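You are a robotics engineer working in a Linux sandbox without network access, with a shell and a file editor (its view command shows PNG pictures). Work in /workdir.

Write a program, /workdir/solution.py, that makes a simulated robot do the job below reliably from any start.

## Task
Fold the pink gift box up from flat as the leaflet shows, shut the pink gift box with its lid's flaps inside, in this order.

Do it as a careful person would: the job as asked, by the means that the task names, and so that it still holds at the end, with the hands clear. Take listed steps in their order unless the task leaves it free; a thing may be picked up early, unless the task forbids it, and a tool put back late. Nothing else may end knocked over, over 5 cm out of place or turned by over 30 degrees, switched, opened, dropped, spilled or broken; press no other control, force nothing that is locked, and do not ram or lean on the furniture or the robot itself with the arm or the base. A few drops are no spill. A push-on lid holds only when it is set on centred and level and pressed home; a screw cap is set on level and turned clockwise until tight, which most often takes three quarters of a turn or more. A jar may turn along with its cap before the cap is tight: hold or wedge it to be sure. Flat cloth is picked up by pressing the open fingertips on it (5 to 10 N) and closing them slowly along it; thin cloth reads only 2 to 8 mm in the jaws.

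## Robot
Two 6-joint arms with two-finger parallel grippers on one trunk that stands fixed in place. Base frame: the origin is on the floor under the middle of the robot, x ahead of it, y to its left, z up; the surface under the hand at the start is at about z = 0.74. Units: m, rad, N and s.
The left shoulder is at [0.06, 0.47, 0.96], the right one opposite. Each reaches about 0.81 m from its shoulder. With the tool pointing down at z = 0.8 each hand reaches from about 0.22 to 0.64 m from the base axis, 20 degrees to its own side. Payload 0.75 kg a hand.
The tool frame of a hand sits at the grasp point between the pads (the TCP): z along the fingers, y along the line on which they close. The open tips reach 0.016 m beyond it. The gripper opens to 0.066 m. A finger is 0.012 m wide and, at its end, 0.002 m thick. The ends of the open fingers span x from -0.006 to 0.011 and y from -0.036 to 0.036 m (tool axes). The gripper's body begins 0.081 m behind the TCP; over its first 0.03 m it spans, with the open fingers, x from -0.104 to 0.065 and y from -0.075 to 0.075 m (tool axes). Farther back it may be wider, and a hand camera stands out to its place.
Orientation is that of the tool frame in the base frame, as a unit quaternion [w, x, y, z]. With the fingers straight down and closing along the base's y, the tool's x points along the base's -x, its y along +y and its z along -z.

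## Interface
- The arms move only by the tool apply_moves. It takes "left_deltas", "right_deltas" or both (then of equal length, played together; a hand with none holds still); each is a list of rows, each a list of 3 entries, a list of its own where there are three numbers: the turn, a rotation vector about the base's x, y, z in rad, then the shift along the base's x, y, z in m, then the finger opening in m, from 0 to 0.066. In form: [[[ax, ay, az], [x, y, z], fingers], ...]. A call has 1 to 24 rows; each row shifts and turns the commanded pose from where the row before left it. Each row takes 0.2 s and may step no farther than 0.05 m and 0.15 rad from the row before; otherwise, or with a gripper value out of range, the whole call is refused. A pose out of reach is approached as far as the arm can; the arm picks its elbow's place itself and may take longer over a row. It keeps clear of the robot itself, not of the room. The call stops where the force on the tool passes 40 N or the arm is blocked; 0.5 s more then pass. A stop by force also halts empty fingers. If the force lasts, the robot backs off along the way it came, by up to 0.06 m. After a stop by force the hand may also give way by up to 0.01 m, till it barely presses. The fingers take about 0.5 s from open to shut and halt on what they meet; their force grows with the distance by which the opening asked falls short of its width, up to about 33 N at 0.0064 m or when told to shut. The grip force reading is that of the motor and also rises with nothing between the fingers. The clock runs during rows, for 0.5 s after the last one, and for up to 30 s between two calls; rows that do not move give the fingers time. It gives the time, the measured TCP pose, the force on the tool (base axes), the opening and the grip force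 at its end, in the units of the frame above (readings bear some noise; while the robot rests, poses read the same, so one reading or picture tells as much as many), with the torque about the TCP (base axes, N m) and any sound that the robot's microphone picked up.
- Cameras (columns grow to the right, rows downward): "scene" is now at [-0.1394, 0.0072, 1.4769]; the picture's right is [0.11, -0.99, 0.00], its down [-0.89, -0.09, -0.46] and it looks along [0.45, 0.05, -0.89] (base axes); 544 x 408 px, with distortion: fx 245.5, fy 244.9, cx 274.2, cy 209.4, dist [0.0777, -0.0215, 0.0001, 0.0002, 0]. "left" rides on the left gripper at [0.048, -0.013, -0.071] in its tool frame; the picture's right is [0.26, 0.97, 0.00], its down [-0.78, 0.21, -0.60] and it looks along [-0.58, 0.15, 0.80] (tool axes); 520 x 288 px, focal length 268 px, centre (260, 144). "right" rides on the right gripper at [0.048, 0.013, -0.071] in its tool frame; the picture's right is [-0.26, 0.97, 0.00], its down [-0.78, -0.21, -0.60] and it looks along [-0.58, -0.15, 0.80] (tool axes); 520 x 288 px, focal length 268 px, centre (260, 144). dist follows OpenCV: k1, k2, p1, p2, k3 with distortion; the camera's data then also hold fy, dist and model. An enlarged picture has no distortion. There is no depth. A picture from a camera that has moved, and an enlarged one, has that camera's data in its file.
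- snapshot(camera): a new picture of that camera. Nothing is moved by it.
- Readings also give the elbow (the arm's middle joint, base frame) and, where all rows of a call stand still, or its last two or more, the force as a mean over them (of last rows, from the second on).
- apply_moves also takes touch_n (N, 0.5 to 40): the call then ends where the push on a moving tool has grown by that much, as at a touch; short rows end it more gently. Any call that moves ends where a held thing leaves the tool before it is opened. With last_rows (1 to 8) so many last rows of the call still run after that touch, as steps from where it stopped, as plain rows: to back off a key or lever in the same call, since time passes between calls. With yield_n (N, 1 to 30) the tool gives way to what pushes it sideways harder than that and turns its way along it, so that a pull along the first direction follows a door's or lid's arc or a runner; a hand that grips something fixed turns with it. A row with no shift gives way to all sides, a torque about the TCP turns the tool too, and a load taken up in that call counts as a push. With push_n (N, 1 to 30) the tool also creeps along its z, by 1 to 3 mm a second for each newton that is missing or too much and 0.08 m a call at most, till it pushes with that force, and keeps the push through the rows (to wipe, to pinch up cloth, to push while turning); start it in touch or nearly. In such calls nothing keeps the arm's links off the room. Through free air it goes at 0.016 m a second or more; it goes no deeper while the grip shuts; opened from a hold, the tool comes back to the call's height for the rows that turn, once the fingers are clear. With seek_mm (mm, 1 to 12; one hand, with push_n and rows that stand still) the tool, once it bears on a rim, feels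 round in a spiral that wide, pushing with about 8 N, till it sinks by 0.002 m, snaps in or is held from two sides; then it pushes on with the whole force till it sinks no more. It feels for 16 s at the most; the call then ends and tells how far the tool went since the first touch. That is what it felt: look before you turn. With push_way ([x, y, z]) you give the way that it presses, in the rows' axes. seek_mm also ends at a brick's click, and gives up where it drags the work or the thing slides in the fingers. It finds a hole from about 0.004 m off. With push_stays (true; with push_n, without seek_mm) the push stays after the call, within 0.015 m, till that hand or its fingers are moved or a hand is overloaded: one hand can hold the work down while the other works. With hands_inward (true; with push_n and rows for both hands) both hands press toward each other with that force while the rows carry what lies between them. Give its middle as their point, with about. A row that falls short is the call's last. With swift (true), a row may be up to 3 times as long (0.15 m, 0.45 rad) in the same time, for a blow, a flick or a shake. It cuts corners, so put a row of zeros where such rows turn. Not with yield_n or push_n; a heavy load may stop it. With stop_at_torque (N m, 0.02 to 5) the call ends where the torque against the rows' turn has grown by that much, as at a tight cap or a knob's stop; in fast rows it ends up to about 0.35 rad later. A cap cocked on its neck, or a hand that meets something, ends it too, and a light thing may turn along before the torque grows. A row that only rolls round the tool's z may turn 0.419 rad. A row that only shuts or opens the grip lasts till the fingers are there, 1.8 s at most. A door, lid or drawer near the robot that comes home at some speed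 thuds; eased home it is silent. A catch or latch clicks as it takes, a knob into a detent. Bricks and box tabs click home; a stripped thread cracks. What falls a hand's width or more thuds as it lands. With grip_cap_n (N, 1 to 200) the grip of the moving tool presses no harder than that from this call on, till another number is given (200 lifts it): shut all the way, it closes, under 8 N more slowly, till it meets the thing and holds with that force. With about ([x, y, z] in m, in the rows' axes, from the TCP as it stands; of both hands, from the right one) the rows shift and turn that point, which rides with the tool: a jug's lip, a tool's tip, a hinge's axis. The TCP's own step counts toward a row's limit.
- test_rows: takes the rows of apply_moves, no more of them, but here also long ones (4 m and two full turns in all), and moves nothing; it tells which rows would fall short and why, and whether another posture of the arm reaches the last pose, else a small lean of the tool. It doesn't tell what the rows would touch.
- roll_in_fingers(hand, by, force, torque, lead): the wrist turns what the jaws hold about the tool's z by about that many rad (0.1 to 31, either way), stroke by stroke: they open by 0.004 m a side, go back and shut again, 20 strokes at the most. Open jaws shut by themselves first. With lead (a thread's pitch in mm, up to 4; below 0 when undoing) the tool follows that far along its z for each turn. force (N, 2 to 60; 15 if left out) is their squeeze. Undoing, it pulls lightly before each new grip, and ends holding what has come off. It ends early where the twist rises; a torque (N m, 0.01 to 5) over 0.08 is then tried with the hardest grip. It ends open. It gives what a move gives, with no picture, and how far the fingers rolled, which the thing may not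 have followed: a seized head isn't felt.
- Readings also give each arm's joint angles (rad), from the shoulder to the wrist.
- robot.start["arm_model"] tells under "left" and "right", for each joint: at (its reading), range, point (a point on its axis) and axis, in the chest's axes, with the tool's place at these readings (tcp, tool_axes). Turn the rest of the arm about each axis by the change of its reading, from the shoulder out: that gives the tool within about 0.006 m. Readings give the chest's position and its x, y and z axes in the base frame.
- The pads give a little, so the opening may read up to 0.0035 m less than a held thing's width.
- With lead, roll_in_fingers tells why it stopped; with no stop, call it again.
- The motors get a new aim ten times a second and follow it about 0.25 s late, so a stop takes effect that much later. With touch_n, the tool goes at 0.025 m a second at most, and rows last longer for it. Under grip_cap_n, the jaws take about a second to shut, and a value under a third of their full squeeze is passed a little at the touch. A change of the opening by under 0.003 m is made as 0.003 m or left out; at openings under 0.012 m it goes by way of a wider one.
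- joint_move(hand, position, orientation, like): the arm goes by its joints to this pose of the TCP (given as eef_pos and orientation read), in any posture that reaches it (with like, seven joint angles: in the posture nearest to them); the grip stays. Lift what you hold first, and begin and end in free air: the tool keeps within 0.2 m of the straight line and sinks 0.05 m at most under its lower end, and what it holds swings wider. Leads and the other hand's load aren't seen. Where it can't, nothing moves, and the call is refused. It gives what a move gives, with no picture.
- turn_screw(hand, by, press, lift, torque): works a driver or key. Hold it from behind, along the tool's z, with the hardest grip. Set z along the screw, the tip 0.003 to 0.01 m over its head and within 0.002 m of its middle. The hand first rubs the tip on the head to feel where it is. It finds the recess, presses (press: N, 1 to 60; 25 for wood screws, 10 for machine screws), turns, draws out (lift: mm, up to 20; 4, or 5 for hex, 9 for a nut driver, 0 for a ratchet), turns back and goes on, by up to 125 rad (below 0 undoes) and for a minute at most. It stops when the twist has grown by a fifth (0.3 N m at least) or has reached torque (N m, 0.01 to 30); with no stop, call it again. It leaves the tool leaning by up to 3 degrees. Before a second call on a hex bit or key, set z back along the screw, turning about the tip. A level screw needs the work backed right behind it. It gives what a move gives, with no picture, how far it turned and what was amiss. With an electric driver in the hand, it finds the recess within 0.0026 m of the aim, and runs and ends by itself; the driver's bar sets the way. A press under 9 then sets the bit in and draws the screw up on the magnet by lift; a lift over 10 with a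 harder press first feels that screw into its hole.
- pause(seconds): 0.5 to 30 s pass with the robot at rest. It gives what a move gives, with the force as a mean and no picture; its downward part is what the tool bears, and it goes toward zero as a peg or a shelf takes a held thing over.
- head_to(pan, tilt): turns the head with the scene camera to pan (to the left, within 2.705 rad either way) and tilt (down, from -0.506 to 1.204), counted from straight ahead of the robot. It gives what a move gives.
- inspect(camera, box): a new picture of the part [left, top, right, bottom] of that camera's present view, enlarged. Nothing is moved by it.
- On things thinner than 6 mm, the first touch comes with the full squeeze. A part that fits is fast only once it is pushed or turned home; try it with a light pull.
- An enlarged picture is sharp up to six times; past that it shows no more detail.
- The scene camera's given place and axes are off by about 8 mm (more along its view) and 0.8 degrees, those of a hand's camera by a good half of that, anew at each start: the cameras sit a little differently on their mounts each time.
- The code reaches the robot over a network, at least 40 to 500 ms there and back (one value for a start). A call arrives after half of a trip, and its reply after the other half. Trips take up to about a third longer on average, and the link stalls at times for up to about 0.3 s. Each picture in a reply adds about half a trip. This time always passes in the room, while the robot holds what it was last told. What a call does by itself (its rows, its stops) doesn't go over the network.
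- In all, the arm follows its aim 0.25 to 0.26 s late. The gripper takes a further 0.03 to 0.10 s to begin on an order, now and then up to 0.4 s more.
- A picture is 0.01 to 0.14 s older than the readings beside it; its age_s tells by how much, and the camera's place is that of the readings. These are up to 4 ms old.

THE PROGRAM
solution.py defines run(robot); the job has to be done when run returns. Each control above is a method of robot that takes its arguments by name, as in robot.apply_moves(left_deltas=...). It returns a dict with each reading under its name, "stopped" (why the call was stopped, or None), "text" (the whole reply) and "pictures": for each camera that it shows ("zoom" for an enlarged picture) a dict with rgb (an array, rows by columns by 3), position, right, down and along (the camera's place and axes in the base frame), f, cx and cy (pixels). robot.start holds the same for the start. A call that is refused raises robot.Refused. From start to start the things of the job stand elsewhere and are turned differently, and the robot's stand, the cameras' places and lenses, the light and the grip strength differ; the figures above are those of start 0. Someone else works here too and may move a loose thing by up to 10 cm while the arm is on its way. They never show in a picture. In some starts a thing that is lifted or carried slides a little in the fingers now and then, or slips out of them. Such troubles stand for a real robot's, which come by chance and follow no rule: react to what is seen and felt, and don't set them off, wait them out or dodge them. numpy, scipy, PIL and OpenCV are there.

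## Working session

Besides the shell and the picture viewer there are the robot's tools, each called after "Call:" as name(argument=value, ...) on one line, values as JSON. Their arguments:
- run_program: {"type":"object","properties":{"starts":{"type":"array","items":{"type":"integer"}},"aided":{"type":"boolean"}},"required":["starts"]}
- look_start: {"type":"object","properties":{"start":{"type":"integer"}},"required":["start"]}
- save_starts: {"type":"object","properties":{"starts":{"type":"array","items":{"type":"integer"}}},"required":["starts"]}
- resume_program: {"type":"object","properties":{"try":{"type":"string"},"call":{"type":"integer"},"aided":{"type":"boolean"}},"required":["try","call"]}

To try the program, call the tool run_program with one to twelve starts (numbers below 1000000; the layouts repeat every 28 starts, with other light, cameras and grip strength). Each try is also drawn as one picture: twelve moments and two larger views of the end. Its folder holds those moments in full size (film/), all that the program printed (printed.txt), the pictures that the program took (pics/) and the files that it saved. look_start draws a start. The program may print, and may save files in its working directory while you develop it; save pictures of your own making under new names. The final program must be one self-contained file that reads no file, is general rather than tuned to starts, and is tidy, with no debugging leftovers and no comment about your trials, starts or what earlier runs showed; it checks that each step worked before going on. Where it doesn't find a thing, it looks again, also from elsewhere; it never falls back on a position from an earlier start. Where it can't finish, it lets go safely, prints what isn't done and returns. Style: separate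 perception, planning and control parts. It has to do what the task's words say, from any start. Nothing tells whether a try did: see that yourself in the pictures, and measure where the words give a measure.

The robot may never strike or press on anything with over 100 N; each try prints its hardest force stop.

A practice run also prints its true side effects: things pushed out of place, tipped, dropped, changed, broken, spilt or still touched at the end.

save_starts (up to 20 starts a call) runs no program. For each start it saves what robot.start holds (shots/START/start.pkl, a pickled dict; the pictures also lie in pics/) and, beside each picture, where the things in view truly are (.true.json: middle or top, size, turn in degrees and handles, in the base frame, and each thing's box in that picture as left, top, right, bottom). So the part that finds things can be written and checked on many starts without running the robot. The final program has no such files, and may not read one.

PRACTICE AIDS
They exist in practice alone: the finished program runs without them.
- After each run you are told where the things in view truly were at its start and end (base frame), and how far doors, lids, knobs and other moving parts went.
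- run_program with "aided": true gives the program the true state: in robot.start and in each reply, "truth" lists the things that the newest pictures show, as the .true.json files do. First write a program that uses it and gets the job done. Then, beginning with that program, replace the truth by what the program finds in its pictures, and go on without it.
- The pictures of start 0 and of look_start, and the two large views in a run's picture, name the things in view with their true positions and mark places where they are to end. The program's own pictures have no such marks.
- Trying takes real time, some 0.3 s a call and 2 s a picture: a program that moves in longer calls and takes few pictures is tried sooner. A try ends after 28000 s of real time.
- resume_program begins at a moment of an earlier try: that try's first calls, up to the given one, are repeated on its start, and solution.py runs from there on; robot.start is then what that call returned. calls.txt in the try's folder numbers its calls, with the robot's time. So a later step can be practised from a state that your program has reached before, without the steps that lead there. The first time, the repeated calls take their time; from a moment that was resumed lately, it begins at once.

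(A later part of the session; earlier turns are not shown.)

```bash
cd /workdir; dev/o | sed -n '/ seen/,$p' | cut -c1-150
```

```text
521  seen 414 -16 0.6   flap=64 NS=90 NFE=90 lid=55 WT=94(saw 89) FW=100 IW=86(saw 90) NW=99 FW=89 NBE=90(saw 85) BW=90 FS=90 FBE=90(saw 84)
527   . bear_o 417 -15 0 flap=69 lid=66 L[ 6 61 55]e[ 4 -0 7]w66 F[ 0 -56 93]e[0 1 2]w43
529   . bear_o 416 -21 1 flap=88 lid=68 L[ 6 58 57]e[ 4 -3 9]w66 F[ -2 -48 88]e[-2 1 -0]w35
532   . bear_o 417 -21 1 flap=112 lid=69 L[ 5 52 57]e[ 5 -3 9]w66 F[ -2 -45 88]e[-2 1 -0]w30
535   . bear_o 420 -23 1 flap=114 lid=70 BW=87 L[ 8 57 57]e[ 9 -0 9]w66 F[ 0 -42 90]e[0 2 1]w27
538   . bear_o 421 -22 1 flap=119 lid=75 BW=87 L[ 5 54 58]e[ 9 -1 10]w66 F[ -3 -46 76]e[-3 2 -2]w27
541   . bear_o 423 -23 -0 flap=119 lid=78 BW=87 L[ 5 55 58]e[10 -0 10]w66 F[ -1 -46 70]e[-1 4 3]w27
544   . bear_o 424 -22 -1 flap=115 lid=84 BW=88 L[ 3 54 59]e[ 9 -1 11]w66 F[ -1 -51 56]e[-1 1 -5]w27
547   . bear_o 429 -21 -4 flap=113 lid=85 BW=86 L[ 3 55 59]e[ 9 -1 11]w66 F[ 4 -51 59]e[4 2 3]w27
550   . bear_o 433 -20 -8 flap=110 lid=87 BW=86 L[ 1 55 59]e[ 8 -2 11]w66 F[ 3 -53 54]e[ 3 -0 -2]w27
553   . bear_o 437 -20 -10 flap=90 lid=86 BW=86 L[-1 56 60]e[ 8 -3 11]w66 F[ 4 -57 58]e[4 0 1]w30
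555   . bear_o 435 -17 -10 flap=90 lid=87 BW=86 L[-3 54 60]e[ 6 -5 12]w66 F[ -1 -58 58]e[-1 4 -0]w39
557   . bear_o 435 -15 -10 flap=90 lid=87 BW=86 L[-3 54 60]e[ 5 -5 12]w66 F[ -1 -64 59]e[-1 5 0]w52
559   . bear_o 434 -14 -10 flap=88 lid=90 BW=87 L[-4 53 60]e[ 5 -5 12]w66 F[ -3 -66 52]e[-3 4 -0]w52
562   . bear_o 434 -14 -10 flap=88 lid=91 BW=87 F[ -3 -66 50]e[-3 3 -1]w52
564   . bear_o 434 -14 -10 flap=86 lid=93 BW=87 F[ -3 -67 46]e[-3 3 -0]w52
566   . bear_o 434 -14 -10 flap=85 lid=95 BW=87 F[ -3 -67 43]e[-3 3 0]w52
568   . bear_o 433 -13 -10 flap=84 lid=95 BW=87 F[ -3 -67 42]e[-3 3 -1]w52
570   . press_ 434 -14 -10 flap=84 lid=95 BW=87 F[ 0 -65 61]e[ 0 4 -2]w52
575  seen 434 -14 -10.1   flap=84 lid=95 WT=93(saw 89) IW=86(saw 90) NBE=89(saw 85) BW=87 FBE=89(saw 84)
575 == end t=1283
575 UNDONE None
575 end t=1283
```

```bash
cd /workdir; wc -l src/*.py; cat src/e_job.py
```

```text
  207 src/a_geometry.py
  387 src/b_vision.py
  263 src/c_planning.py
  175 src/d_control.py
  695 src/e_job.py
 1727 total


# ======================================================================== handling the box

class Bench:
    """What is known of the box, and the looks and moves that all steps are made of.

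    Poses and forces are given in the box's axes, hands as LID or FRONT.
    """

    def __init__(self, robot):
        self.eyes, self.motion = Eyes(robot), Motion(robot)
        self.arms = {LID: self.motion.arms[LEFT], FRONT: self.motion.arms[RIGHT]}
        self.place, self.folds, self.last_read = Frame((400, 0, TABLE_Z)), FLAT, FLAT
        self.doubtful, self.edge = [], None

    # ---- looking

    def find_blank(self):
        for pan, aside in ((0, 330), (0, 420), (20, 420), (-20, 420)):
            self.motion.swing({arm: Pose(np.array([370, SIDE[hand] * aside, TABLE_Z + 200]), DOWN, OPEN)
                               for hand, arm in self.motion.arms.items()})
            self.eyes.turn_head(pan)
            try:
                rough = find_blank(self.eyes.scene(np.array([440, 600 * sin(pan), TABLE_Z]), 480))
            except Mishap:
                continue
            if rough.share > 0.45:
                return rough.place
        raise Mishap('the flat box is not in sight')

    def calibrate(self):
        """Find the blank, and learn from views of it where the hands and cameras truly are."""
        self.place = self.find_blank()
        before = fit_blank(self.eyes.box(self.place, FLAT), self.place, (12, 8, 5, 3, 3))
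        shots = {hand: [] for hand in HANDS}
        for hand, arm in self.motion.arms.items():
            aside = arm.aim
            for pose in calibration_poses(hand):
                self.motion.swing({arm: pose})
                shots[hand].append((self.eyes.hand(arm), arm.motors))
            self.motion.swing({arm: aside})
        scene = self.eyes.box(self.place, FLAT)
        if sighting([scene], [before.place], FLAT).share < 0.8 * before.share:
            raise Mishap('the box has been moved')
        true = calibrate(scene, shots, self.place)
        if true.share < 0.6:
            raise Mishap('the views of the box do not agree')
        scene.camera = scene.camera @ true.head
        self.edge = table_edge(scene, true.place.origin[2])
        self.place, self.eyes.head, self.eyes.mounts = true.place, true.head, true.mounts
        for hand, arm in self.motion.arms.items():
            arm.set_offsets(true.offsets[hand])
            self.arms[SIDE[hand] * self.place.handedness] = arm

    def track(self):
        """Follow the box with the head's camera; gives the view in which it was found."""
        view = self.eyes.box(self.place, self.folds)
        seen = locate(view, self.place, self.folds)
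        if seen.share < 0.5:
            wide = self.eyes.box(self.place, self.folds, margin=190)
            other = self.eyes.box(locate(wide, self.place, self.folds, anywhere=True).place, self.folds)
            seen, view = max((seen, view), (locate(other, self.place, self.folds, anywhere=True), other),
                             key=lambda option: option[0].share)
        if seen.share < 0.25:
            raise Mishap('the box is not in sight')
        self.place = seen.place
        return view

    def make_sure_of_place(self):
        before = self.place
        self.track()
        if max(length(self.place(EY * y) - before(EY * y)) for y in (-100, 200)) > 20:
            raise Mishap('the box has moved')

    def read_creases(self, hands):
        """Read the creases, whether they have gone where they should or have stayed where they were."""
        views = [self.track()] + [self.eyes.hand(self.arms[hand]) for hand in hands]
        seen = max((read_creases(views, locate(views[0], self.place, folds).place, folds, self.doubtful)
                    for folds in (self.folds, self.last_read)), key=lambda seen: seen.matched * (1 - 0.4 / seen.share))
        if seen.share < 0.35:
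            raise Mishap('the box does not look as it should')
        self.place, self.folds, self.last_read = seen.place, seen.folds, seen.folds

    def survey(self, pan=None):
        """With both hands clear and their cameras on the box, read its place and its creases."""
        shape = Shape(self.folds)
        names = self.doubtful or ['base']
        focus = shape.points[np.isin([panel.name for panel in PANELS], names)[MARK_PANEL]].mean(0)[1]
        if pan is not None:
            self.eyes.turn_head(pan)
            focus += 4 * pan
        self.stand_back(focus, *self.arms)
        self.read_creases(self.arms)
        self.doubtful = []

    def lookout(self, hand, focus):
        """A pose beside the box from which the hand's camera sees it round this Y."""
        side = SIDE[self.arms[hand].hand]
        y = side * np.clip(side * self.place(EY * focus)[1] + 220, 160, 360)
        pose = Pose(np.array([380, y, self.place.origin[2] + max(self.ceiling(), 150)]), lean(-90 * side, 10), OPEN)
        return pose.carried(self.place.inverse())

    @property
    def slope(self):
        """The lid's angle to the table: 0 lying open, 180 shut."""
        return self.folds['back wall'] + self.folds['lid']

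    def assume(self, changes):
        self.folds = {**self.folds, **changes}

    def expect(self, changes):
        """Note what these creases should now be at, and that they have to be read again."""
        self.assume(changes)
        self.doubtful = [name for name in self.folds if name in changes or name in self.doubtful]

    # ---- moving

    def ceiling(self):
        return Shape(self.folds).points[:, 2].max() + 28

    def aim(self, hand):
        return self.arms[hand].aim.carried(self.place.inverse())

    def pose(self, hand):
        return self.arms[hand].pose.carried(self.place.inverse())

    def choose(self, hand, options, plan):
        return first_in_reach(self.arms[hand], self.place, options, plan)

    def together(self, paths, **options):
        self.motion.follow({self.arms[hand]: [pose.carried(self.place) for pose in path]
                            for hand, path in paths.items()}, **options)

    def go(self, hand, *poses, **options):
        self.together({hand: poses or [self.aim(hand)]}, **options)

    def push(self, hand, force):
        """From the next move on, the hand bears on what it touches with this force."""
        self.arms[hand].push = self.place.axes @ force

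    def pushes(self, hand):
        return self.arms[hand].push @ self.place.axes

    def travel(self, goals):
        """Through free air, above the box, to a pose for each hand."""
        ceiling = self.ceiling()

        def clear(pose):
            return pose.raised(max(ceiling - pose.tip[2], 0))

        low = {hand: [clear(self.aim(hand))] for hand in goals if self.aim(hand).tip[2] < ceiling - 8}
        if low:
            self.together(low, free=True)
        self.motion.swing({self.arms[hand]: clear(pose).carried(self.place) for hand, pose in goals.items()})

    def come(self, hand, pose, above=12):
        """Down to a pose from above, after a last look at where the box is and once the hand has settled over it."""
        self.travel({hand: pose.raised(above + 38)})
        self.make_sure_of_place()
        for _ in range(3):
            self.go(hand, pose.raised(above), free=True, dwell=1)
            if length((self.pose(hand).tip - pose.tip)[:2]) < 6:
                break
        self.go(hand, pose, step=8)

    def pressing_pose(self, hand, x, y, flank=None, motions=()):
        def plan(axes):
            pose = resting_on(np.array([x, y, CARD]), axes)
            return [pose.raised(70), pose] + [pose.carried(motion) for motion in motions]

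        return plan(self.choose(hand, leans(-90 * hand, 25, flank), plan))[1]

    def hold_down(self, hand, pose, force=13):
        self.come(hand, pose, above=15)
        self.push(hand, -UP * force)
        self.go(hand)

    def ease_off(self, *hands):
        for hand in hands:
            self.push(hand, ZERO)
        self.together({hand: [self.pose(hand).raised(18), self.pose(hand).raised(65)] for hand in hands}, free=True)

    def stand_back(self, focus, *hands, within=25):
        goals = {hand: self.lookout(hand, focus) for hand in hands}
        goals = {hand: pose for hand, pose in goals.items() if length(pose.tip - self.aim(hand).tip) > within}
        if goals:
            self.travel(goals)

    def shut_on_card(self, hand, *poses):
        self.go(hand, *poses, dwell=3)
        if not EMPTY < self.arms[hand].width < 12:
            raise Mishap('the fingers missed the card')
        self.arms[hand].holding = True

    def let_go(self, hand, opening=36):
        self.arms[hand].holding = False
        pose = self.aim(hand).opened(opening)
        self.go(hand, pose, dwell=2)
        self.go(hand, pose.shifted(-pose.axes[:, 2] * 30), pose.shifted(-pose.axes[:, 2] * 30).raised(25), free=True)

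    def grip_from_above(self, hand, crease, angle):
        """Take a panel that stands about upright; closing the jaws straightens it."""
        grip = crease.grip(90)
        aside = crease.out * 0.7 * crease.width * cos(angle)
        self.come(hand, grip.opened(50).shifted(aside), above=crease.width - 8)
        self.shut_on_card(hand, grip.opened(25).shifted(aside / 2), grip)

    def retreat(self):
        """Let go of everything and draw both hands back along their fingers."""
        for hand, arm in self.arms.items():
            arm.holding = arm.firm = False
            self.push(hand, ZERO)
        for hand, arm in self.arms.items():
            pose = self.pose(hand).opened(max(arm.opening, 30 * (arm.width > EMPTY)))
            if pose.tip[2] < self.ceiling():
                with suppress(Mishap):
                    self.go(hand, pose, dwell=2)
                    self.go(hand, pose.shifted(-pose.axes[:, 2] * 50), step=20, free=True)

    # ---- bringing the box to where a step is done

    def station(self, inward, y, leeway=45):
        """The box square to the table, its middle so far in from the edge; by leeway farther, if that is close."""
        side, x = self.place.handedness, self.edge + inward + np.clip(310 - self.edge, 0, leeway)
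        return Frame((x, side * y, self.place.origin[2]), np.diag([1, side, 1]))

    def is_at(self, goal, slack=1.0):
        off = goal.inverse() @ self.place
        return max(abs(off.origin[0]) / 4, abs(off.origin[1]) / 12, abs(off.yaw) / 2.5) < slack

    def bring(self, *station, slack=1.5):
        goal = self.station(*station)
        for _ in range(3):
            if self.is_at(goal, slack):
                return
            if self.folds['near side'] > 55:
                self.carry(goal)
            else:
                self.drag(goal)
            self.track()
        if not self.is_at(goal, 2 * slack):
            raise Mishap('the box could not be brought into place')

    def steer(self, hands, goal, lift, **options):
        """Move the hands, and the box with them, until the camera sees it at the goal."""
        for _ in range(4):
            motion = self.place.inverse() @ goal
            self.together({hand: [self.aim(hand).raised(lift), self.aim(hand).carried(motion).raised(lift),
                                  self.aim(hand).carried(motion)] for hand in hands}, swing=4, dwell=1, **options)
            self.place = goal
            self.track()
            if self.is_at(goal):
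                break

    def drag(self, goal):
        """Slide the flat card under the fingertips of both hands."""
        poses = {}
        for hand, y in ((LID, 170), (FRONT, -50)):
            x = np.clip(self.edge + 50 - self.place(EY * y)[0], -40, 60)
            poses[hand] = self.pressing_pose(hand, x, y, motions=[self.place.inverse() @ goal])
        self.travel({hand: pose.raised(50) for hand, pose in poses.items()})
        self.make_sure_of_place()
        self.together({hand: [pose.raised(15)] for hand, pose in poses.items()}, free=True, dwell=1)
        self.together({hand: [pose] for hand, pose in poses.items()}, step=6)
        for hand in poses:
            self.push(hand, -UP * 10)
        self.steer(poses, goal, 0, step=12)
        self.together({hand: [self.pose(hand)] for hand in poses}, step=12)
        self.ease_off(*poses)

    def carry(self, goal):
        """Take the box by a side wall, clear of a raised lid, and set it down at the goal."""
        y, motion = -35 if self.slope > 15 else 20, self.place.inverse() @ goal
        hand = LID if y > 0 and (self.place(EY * y)[1] + goal(EY * y)[1]) * goal.handedness > 0 else FRONT
        options = [option for flank, which in FLANKS.items() if self.folds[which + ' side'] > 55
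                   for option in side_holds(flank, y, hand)]
        crease = self.choose(hand, options, lambda option: [
            option.grip(90).raised(55), option.grip(90), option.grip(90).carried(motion),
            option.grip(90).carried(motion).raised(55)])
        self.stand_back(-hand * 100, -hand, within=80)
        self.grip_from_above(hand, crease, self.folds[crease.name])
        self.steer([hand], goal, 3, step=20, free=True)
        self.let_go(hand)
        self.stand_back(0, hand)


# ======================================================================== the steps of the job

class Pair(namedtuple('Pair', 'crease middle apart at_edge inside')):
    """A near and a far panel, and the two places for the box at which they are folded."""

    def spot(self, flank):
        """The near panel is folded by the hand at the front, the far one by that at the lid's end."""
        return self.crease(flank, self.middle + flank * self.apart, flank)


SIDES = Pair(side_crease, 0, 50, (100, 5, 17), (70, 55))
WINGS = Pair(wing_crease, 203, 27, (88, -195, 17), (66, -160))
FRONT_STATION, FLAP_STATION, BACK_STATION, LID_STATION = (98, -42), (36, -90, 0), (62, 78), (98, 20)


class Job(Bench):
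    """The leaflet's steps. Card springs back, so each panel is bent well past where it has to stay."""

    @property
    def locked(self):
        return self.motion.clicks >= 2

    def take(self, hand, crease, holder):
        """Get a panel into the jaws and upright; while it is scooped up, the other hand holds the card at holder."""
        start = self.folds[crease.name]
        self.expect({crease.name: start})
        if start > 58:
            self.grip_from_above(hand, crease, start)
        else:
            beside, rising, closing = scoop_way(crease, max(start, 0))
            self.hold_down(-hand, self.pressing_pose(-hand, *holder, flank=NEAR if crease.out[0] > 0 else FAR))
            self.come(hand, beside, above=24)
            self.go(hand, rising[0].shifted(crease.out), step=6)
            self.push(hand, -crease.out * 4)
            self.push(-hand, crease.out * 2.4 - UP * 13)
            self.go(hand, *rising, step=7)
            self.push(hand, -crease.out * 2)
< truncated lines 332-391 >
...(start, 155, 9)
        flip = self.choose(end, (-1, 1), lambda option: [ear_grip(flank, end, start, option).raised(50)] + [
            ear_grip(flank, end, angle, option) for angle in angles])
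        grip = ear_grip(flank, end, start, flip)
        top = unfold(self.folds)[name]((flank * 124, end * (EAR_Y + 34), MID))
        aside = (top - grip.tip) * [1, 1, 0]
        self.hold_down(-end, wall_top() if self.locked else self.pressing_pose(-end, 0, -end * 145))
        self.expect({name: start})
        self.come(end, grip.opened(50).shifted(aside), above=32)
        self.shut_on_card(end, grip.opened(25).shifted(aside / 2), grip)
        self.go(end, *[ear_grip(flank, end, angle, flip).raised(4) for angle in angles], swing=7.5, dwell=8)
        self.go(end, *[ear_grip(flank, end, angle, flip).raised(2) for angle in (130, 105, 85)], swing=8)
        self.expect({name: 84})
        self.let_go(end, 30)
        self.ease_off(-end)

    def hold_side(self, flank, y):
        """Hold a side wall upright with the hand at the lid's end; gives that grip."""
        side = self.choose(LID, side_holds(flank, y, LID, 30),
                           lambda option: [option.grip(90).raised(65), option.grip(90)])
        self.grip_from_above(LID, side, self.folds[side.name])
        self.assume({side.name: 90})
        return side.grip(90)

    def raise_front(self):
        """Tip the box up by its near side, get the fingers under the front panels and bend them up."""
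        self.bring(*FRONT_STATION, slack=3)
        crease, bend = front_crease(-15), self.folds['wall top'] + self.folds['inner wall']
        grip = self.hold_side(NEAR, 20)

        def lifted(height):
            return grip.shifted((2 * HALF_X - np.sqrt(4 * HALF_X ** 2 - height ** 2), 0, height))

        self.come(FRONT, crease.inner_finger((110, 14), -52))
        self.expect({'front wall': 46, 'wall top': self.folds['wall top']})
        self.go(LID, lifted(32), lifted(65), step=20)
        self.go(FRONT, crease.inner_finger((73, 14), -52), step=15)
        self.together({FRONT: [crease.inner_finger((71, 29), -52), crease.inner_finger((66, 41), -50)],
                       LID: [lifted(39), lifted(0)]}, step=12)
        way = [front_push(crease, wall, bend, -50 + (wall - 45) / 3, 0) for wall in (45, 60, 75, 90)]
        self.push(LID, -EY * 2 - UP * 5)
        self.go(FRONT, *way, step=15, dwell=5)
        self.push(LID, ZERO)
        self.go(FRONT, *way[-2::-1], crease.inner_finger((90, 50), -50), step=20, free=True)
        self.let_go(LID)

    def bend_front_over(self, rising, over):
        """Push the front wall up against a side that is held upright, and bend its top over the ears."""
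        self.hold_side(NEAR, 33)
        self.push(LID, -UP * 10)
        self.come(FRONT, rising[0].shifted(-EY * 25))
        self.expect({'front wall': 90, 'wall top': 70, 'inner wall': 12})
        self.push(LID, -EY * 3 - UP * 10)
        self.push(FRONT, EY * 1.5)
        self.go(FRONT, *rising, step=12)
        self.push(FRONT, EY * 2 - UP * 3)
        self.go(FRONT, *over[:-1], step=8)
        self.push(LID, ZERO)
        self.push(FRONT, -EY * 2 - UP * 3)
        self.go(FRONT, over[-1], dwell=2)
        self.assume({'far side': 85, 'near front ear': 90, 'far front ear': 90})
        self.let_go(LID)

    def squeeze_front(self, crease):
        """Rock the doubled wall in the jaws till it closes, and keep it shut with a light grip."""
        def pinch(tilt, up=14, opening=0.0):
            self.go(FRONT, Pose(crease.at((-3.4, up)), crease.axes(tilt), opening), swing=2.5, dwell=2)

        self.push(FRONT, ZERO)
        pinch(-4, 11)
        for tilt in (-16, 6) * 3:
            if self.arms[FRONT].width < 10:
                break
            pinch(tilt)
        pinch(0)
        if self.arms[FRONT].width > 10.5:
            raise Mishap('the front wall does not close')
        pinch(0, opening=7.5)

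    def roll_front(self):
        """Roll the inner wall down over the ears and squeeze it to the front wall.

        The ear of a side that leans out is pushed askew by the wall's top; righting that side frees it.
        """
        self.bring(*FRONT_STATION, slack=3)
        crease, bend = front_crease(12), self.folds['wall top'] + self.folds['inner wall']
        rising, over, down = front_way(crease, self.folds['front wall'], bend)
        self.bend_front_over(rising, over)
        grip = self.hold_side(FAR, 33)
        self.push(LID, -EX * 2)
        self.go(LID, grip.carried(Frame.about(EX * HALF_X, -EY, 5)), dwell=2)
        self.track()
        self.assume({'wall top': 77, 'inner wall': 103})
        inward = EY * 4 * (bend > SPRUNG)
        self.push(LID, -inward)
        self.push(FRONT, inward - UP * 6)
        for pose in down:
            self.go(FRONT, pose, step=4, swing=2.5, lag=1, dwell=1)
        self.push(LID, ZERO)
        self.push(FRONT, -UP * 3)
        self.go(FRONT, roll_over(crease, 26, 15, -9, 0), roll_over(crease, 18, 11, -4, 0), step=3, swing=2.5, lag=1, dwell=1)
        self.squeeze_front(crease)
        self.let_go(LID)
        self.press_tabs()
        self.let_go(FRONT, 30)

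    def press_tabs(self):
        """Come round the hand that holds the front wall, and press on its top till both tabs have clicked home."""
        aside = Pose(np.array([-105, 40, 100]), lean(-25, 45, 90), 0.0)
        self.travel({LID: aside})
        for inward in (6, 2.5, 9.5):
            self.hold_down(LID, aside._replace(tip=np.array([-75, inward - HALF_Y, WALL + 7])))
            for force in (20, 26):
                if not self.locked:
                    self.push(LID, -UP * force)
                    self.go(LID, dwell=3)
            self.ease_off(LID)
            if self.locked:
                self.assume({'wall top': 90, 'inner wall': 90})
                break
        self.travel({LID: aside})

    def flatten_wing(self, flank):
        """Clamp a wing down on the lid, so that it stays past upright and will clear the side wall."""
        self.bring(*WINGS.inside, slack=3)
        hand, angles = flank, np.linspace(75, 175, 12)
        crease = self.choose(hand, wing_crease(flank, WINGS.middle, hand).slants(),
                             lambda option: [option.clamp(72).raised(50), *map(option.clamp, angles)])
        ready = finger_at(crease.at((-42, MID)), crease.clamp(72).axes, OPEN, -crease.out)
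        self.expect({crease.name: self.folds[crease.name]})
        self.come(hand, ready, above=25)
        self.arms[hand].firm = True
        self.push(hand, -UP * 18)
        self.go(hand, ready, dwell=1)
        self.go(hand, *map(crease.clamp, angles), lag=1, swing=4, dwell=8)
        self.push(hand, -UP * 6)
        self.go(hand, *[crease.clamp(angle).raised(1) for angle in np.linspace(angles[-1], 88, 8)], lag=2, swing=8)
        self.arms[hand].firm = False
        self.push(hand, ZERO)
        self.go(hand, ready.shifted(crease.out * 3).raised(8), step=10, lag=2)
        self.go(hand, ready.raised(55), free=True)
        self.expect({crease.name: 96})

    def fold_flap(self):
        """The flap keeps much of its spring: that is what holds the lid shut."""
        self.bring(*FLAP_STATION)
        crease = self.best_slant(LID, FLAP_CREASE, range(-20, 1, 5))
        self.take(LID, crease, (20, 165))
        self.stand_back(150, FRONT)
        self.bend(LID, crease, 120)

    def raise_back(self):
        """Tip the tray over onto its back wall, while the lid lies on the table, and set it down again."""
        self.bring(*BACK_STATION, slack=3)
        crease = front_crease(-25, -EAR_Y)
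        way = [crease.grip(90).carried(Frame.about(np.array([0, HALF_Y, MID]), -EX, angle)).raised(angle / 30)
               for angle in np.linspace(0, 94, 10)]
        self.stand_back(-150, FRONT)
        self.grip_from_above(LID, crease, 90)
        self.expect({'back wall': 36, 'lid': self.folds['lid']})
        self.go(LID, *way[1:], step=25, dwell=15)
        self.go(LID, *way[-2::-1], step=30)
        self.let_go(LID, 40)

    def swing_lid_over(self):
        """From behind, push the back wall upright and bend the lid over until its flap hangs above the front wall."""
        low = min(lid_point(self.folds['back wall'], self.slope, LID_LENGTH)[2] - 20, 95)
        self.hold_down(FRONT, wall_top())
        self.travel({LID: under_lid(270, low)})
        self.make_sure_of_place()
        self.go(LID, under_lid(265, low), free=True, dwell=1)
        self.expect({'back wall': 90, 'lid': 66, 'flap': self.folds['flap']})
        self.go(LID, *[under_lid(y, z) for y, z in ((205, low), (170, 115), (125, 115), (95, 98))], step=15)
        self.push(LID, -EY * 2)
        self.go(LID, under_lid(78, 90), lid_prop(70), step=6)
        self.push(LID, -EY * 3)
        self.push(FRONT, EY * 2 - UP * 13)
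        self.go(LID, lid_prop(50), lid_prop(39), swing=3, dwell=1)
        self.push(LID, ZERO)
        self.push(FRONT, -UP * 13)
        self.go(LID)
        self.push(FRONT, ZERO)
        pose = self.pose(FRONT)
        self.go(FRONT, pose.shifted((0, -5, 8)), pose.shifted((0, -65, 15)), free=True)
        self.stand_back(0, FRONT)
        self.read_creases([FRONT])

    def bear_on_lid(self, pose, pinching=False):
        """Bring the front hand to a pose on the lid. How far it comes to rest off it sets its push from then on."""
        self.go(FRONT, pose, step=5, swing=3.5, lag=1, dwell=2)
        if pinching:
            self.track()
        miss = self.pose(FRONT).tip - pose.tip
        _, inward, upward = self.pushes(FRONT) - miss * [0, 0.25, 1.1]
        if upward < -25:
            raise Mishap('the lid does not go down')
        self.push(FRONT, EY * np.clip(inward, -1, 6) * pinching + UP * min(upward, 10))
        if pinching:
            self.push(LID, -EY * np.clip(inward, 2, 6))

    def tuck_flap(self):
        """Pinch the flap past square, lower it inside the front wall, and lift that finger out over the wall."""
        wall, slope, flap = self.folds['back wall'], self.slope, self.folds['flap']
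        if not 140 < slope < 170:
            raise Mishap('the lid does not stand over the box')
        self.come(FRONT, flap_pinch(wall, slope, flap - 22, 38), above=15)
        top = max(slope, 156)
        self.bear_on_lid(flap_pinch(wall, top, flap, 29))
        self.push(LID, -EY * 2)
        self.push(FRONT, self.pushes(FRONT) + EY * 1.5)
        for slope, flap, radius in ((top, 85, 25), (top, 98, 23), (top, 110, 22), (max(top, 161), 110, 21),
                                    (166, 107, 20), (169, 104, 19), (171.5, 102, 18), (171.5, 102, 18)):
            self.assume({'back wall': SHUT_WALL, 'lid': slope - SHUT_WALL, 'flap': flap})
            self.bear_on_lid(flap_pinch(SHUT_WALL, slope, flap, radius), pinching=True)
        self.push(LID, -EY * 2)
        for pose in (lid_press(172, 23, 30), lid_press(172.5, 10, 39), lid_press(173), lid_press(176)):
            self.bear_on_lid(pose)
        self.push(LID, ZERO)
        pose = self.pose(LID)
        self.go(LID, pose.shifted((0, 15, 15)), pose.shifted((0, 60, 80)), free=True)

    def press_lid(self):
        """Press the lid flush, and leave it straight upward in case it follows."""
        self.expect({'back wall': SHUT_WALL, 'lid': 180 - SHUT_WALL, 'flap': SHUT_WALL})
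        for slope in (177, 179, 180.3, 180.3):
            self.bear_on_lid(lid_press(slope))
        self.push(FRONT, ZERO)
        self.go(FRONT, lid_press(171), step=4)
        self.go(FRONT, lid_press(171).raised(100), free=True)

    def shut_lid(self):
        self.bring(*LID_STATION, slack=3)
        if self.slope < 169:
            self.swing_lid_over()
            self.tuck_flap()
        else:
            self.come(FRONT, lid_press(168))
        self.press_lid()

    def next_step(self):
        """What is to be done next, by the state of the box: its name, method and arguments."""
        folds = self.folds
        if self.edge is None:
            return 'finding the box', self.calibrate, ()
        if folds['front wall'] < 70:
            self.motion.clicks = 0
        if not self.locked:
            if folds['far side'] < 17:
                return 'raising the sides', self.start_pair, (SIDES,)
            for flank, which in FLANKS.items():
                if folds[which + ' side'] < 62:
                    return f'raising the {which} side', self.fold_up, (SIDES, flank)
            for end in (LID, FRONT):
                for flank in (FAR, NEAR):
                    name = f'{FLANKS[flank]} {ENDS[end]} ear'
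                    if folds[name] < 66:
                        return 'turning in the ' + name, self.fold_ear, (flank, end)
            if folds['front wall'] < 30:
                return 'raising the front wall', self.raise_front, ()
            return 'rolling the front wall in', self.roll_front, ()
        if self.slope < 25:
            for flank, which in FLANKS.items():
                if folds[which + ' back ear'] < 76:  # it would wedge the back wall
                    return f'turning in the {which} back ear', self.fold_ear, (flank, LID)
            if folds['far wing'] < 17:
                return 'raising the wings', self.start_pair, (WINGS,)
            for flank, which in FLANKS.items():
                if folds[which + ' wing'] < 60:
                    return f'raising the {which} wing', self.fold_up, (WINGS, flank)
            for flank, which in FLANKS.items():
                if folds[which + ' wing'] < 88:
                    return f'setting the {which} wing', self.flatten_wing, (flank,)
            if folds['flap'] < 50:
                return "raising the lid's flap", self.fold_flap, ()
            return 'raising the back wall', self.raise_back, ()
        if self.slope < 177.5:
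            return 'shutting the lid', self.shut_lid, ()
        return None

    def attempt(self, name, method, arguments):
        try:
            method(*arguments)
        except Mishap as mishap:
            print(f'While {name}: {mishap}.')
            self.retreat()
            return False
        return True

    def check(self):
        """Read the state of the box; where that fails, look again from elsewhere."""
        return any(self.attempt('looking at the box', self.survey, (pan,)) for pan in (None, 15, -15, 0))

    def work(self):
        """Do one step after another, each a few times at most; gives the name of the one that is left undone."""
        tries = Counter()
        while (step := self.next_step()) is not None:
            name = step[0]
            tries[name] += 1
            if tries[name] > 4:
                return name
            self.attempt(*step)
            if self.edge is not None and not self.check():
                return name
        return None


def run(robot):
    undone = Job(robot).work()
    if undone:
        print(f'Not done: {undone}, and all that comes after it.')
    else:
        print('Done: the box is folded up and its lid is shut.')
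```

```bash
cd /workdir; sed -n 285,400p src/e_job.py
```

```text
        self.stand_back(0, hand)


# ======================================================================== the steps of the job

class Pair(namedtuple('Pair', 'crease middle apart at_edge inside')):
    """A near and a far panel, and the two places for the box at which they are folded."""

    def spot(self, flank):
        """The near panel is folded by the hand at the front, the far one by that at the lid's end."""
        return self.crease(flank, self.middle + flank * self.apart, flank)


SIDES = Pair(side_crease, 0, 50, (100, 5, 17), (70, 55))
WINGS = Pair(wing_crease, 203, 27, (88, -195, 17), (66, -160))
FRONT_STATION, FLAP_STATION, BACK_STATION, LID_STATION = (98, -42), (36, -90, 0), (62, 78), (98, 20)


class Job(Bench):
    """The leaflet's steps. Card springs back, so each panel is bent well past where it has to stay."""

    @property
    def locked(self):
        return self.motion.clicks >= 2

    def take(self, hand, crease, holder):
        """Get a panel into the jaws and upright; while it is scooped up, the other hand holds the card at holder."""
        start = self.folds[crease.name]
        self.expect({crease.name: start})
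        if start > 58:
            self.grip_from_above(hand, crease, start)
        else:
            beside, rising, closing = scoop_way(crease, max(start, 0))
            self.hold_down(-hand, self.pressing_pose(-hand, *holder, flank=NEAR if crease.out[0] > 0 else FAR))
            self.come(hand, beside, above=24)
            self.go(hand, rising[0].shifted(crease.out), step=6)
            self.push(hand, -crease.out * 4)
            self.push(-hand, crease.out * 2.4 - UP * 13)
            self.go(hand, *rising, step=7)
            self.push(hand, -crease.out * 2)
            self.shut_on_card(hand, *closing)
            self.push(hand, ZERO)
            self.push(-hand, -UP * 13)
        self.go(hand, crease.grip(90))
        if start <= 58:
            self.ease_off(-hand)

    def bend(self, hand, crease, top):
        """Bend the gripped panel over, and let it go where it will come to rest."""
        rest = 0.65 * (top - 18.5)
        self.go(hand, *[crease.grip(angle).raised(2) for angle in np.linspace(90, top, 4)[1:]], dwell=8)
        self.go(hand, *[crease.grip(angle).raised(1) for angle in np.linspace(top, rest + 4, 4)[1:]])
        self.expect({crease.name: rest})
        self.let_go(hand)

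    def best_slant(self, hand, crease, slants=SLANTS, extra=lambda crease: []):
        """A way to work at a crease in which the arm can scoop the panel up and bend it."""
        start = np.clip(self.folds[crease.name], 0, 58)

        def plan(option):
            beside, rising, _ = scoop_way(option, start)
            return [beside, beside.raised(50), *rising[::3], *map(option.grip, (90, 105, 120, 135)), *extra(option)]

        while crease.rake > 8 and trunk_room(self.arms[hand], plan(crease)[0].carried(self.place)) < 4:
            crease = crease._replace(rake=crease.rake - 2)
        return self.choose(hand, crease.slants(slants), plan)

    def start_pair(self, pair):
        """Lift the near panel at the table's edge, crack the far crease by hoisting it, and fold the near one."""
        self.bring(*pair.at_edge)
        hand = FRONT
        near = self.best_slant(hand, pair.spot(NEAR), extra=lambda crease: hoist_way(crease, 56))
        far = pair.crease(FAR, pair.middle + 0.8 * pair.apart, -hand)
        self.take(hand, near, (15, pair.middle + 50))
        self.expect({near.name: 90})
        self.hold_down(-hand, self.pressing_pose(-hand, *far.at((0.6 * far.width, 0))[:2]), 12)
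        self.expect({'far wing': 10, far.name: 24})
        way = hoist_way(near, 56)
        self.go(hand, *way[1:], step=20, dwell=8)
        self.push(-hand, ZERO)
        pose = self.pose(-hand)
        self.go(-hand, pose.shifted((5, 0, 20)), pose.shifted((10, 30, 80)), free=True)
        self.stand_back(pair.middle, -hand)
        self.go(hand, *way[-2::-1], step=20)
        self.bend(hand, near, 135)

    def fold_up(self, pair, flank):
        hand, crease = flank, pair.spot(flank)
        flat = flank == NEAR and self.folds[crease.name] < 20
        self.bring(*(pair.at_edge if flank == NEAR else pair.inside), slack=1.5 if flat else 3)
        crease = self.best_slant(hand, crease)
        self.take(hand, crease, (-15 * flank, pair.middle - flank * 50))
        self.stand_back(pair.middle, -hand)
        self.bend(hand, crease, 135)

    def fold_ear(self, flank, end):
        self.bring(70, 48 * end, slack=3)
        name = f'{FLANKS[flank]} {ENDS[end]} ear'
        start = self.folds[name]
        angles = np.linspace(start, 155, 9)
        flip = self.choose(end, (-1, 1), lambda option: [ear_grip(flank, end, start, option).raised(50)] + [
            ear_grip(flank, end, angle, option) for angle in angles])
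        grip = ear_grip(flank, end, start, flip)
        top = unfold(self.folds)[name]((flank * 124, end * (EAR_Y + 34), MID))
        aside = (top - grip.tip) * [1, 1, 0]
        self.hold_down(-end, wall_top() if self.locked else self.pressing_pose(-end, 0, -end * 145))
        self.expect({name: start})
        self.come(end, grip.opened(50).shifted(aside), above=32)
        self.shut_on_card(end, grip.opened(25).shifted(aside / 2), grip)
        self.go(end, *[ear_grip(flank, end, angle, flip).raised(4) for angle in angles], swing=7.5, dwell=8)
        self.go(end, *[ear_grip(flank, end, angle, flip).raised(2) for angle in (130, 105, 85)], swing=8)
        self.expect({name: 84})
        self.let_go(end, 30)
        self.ease_off(-end)

    def hold_side(self, flank, y):
```

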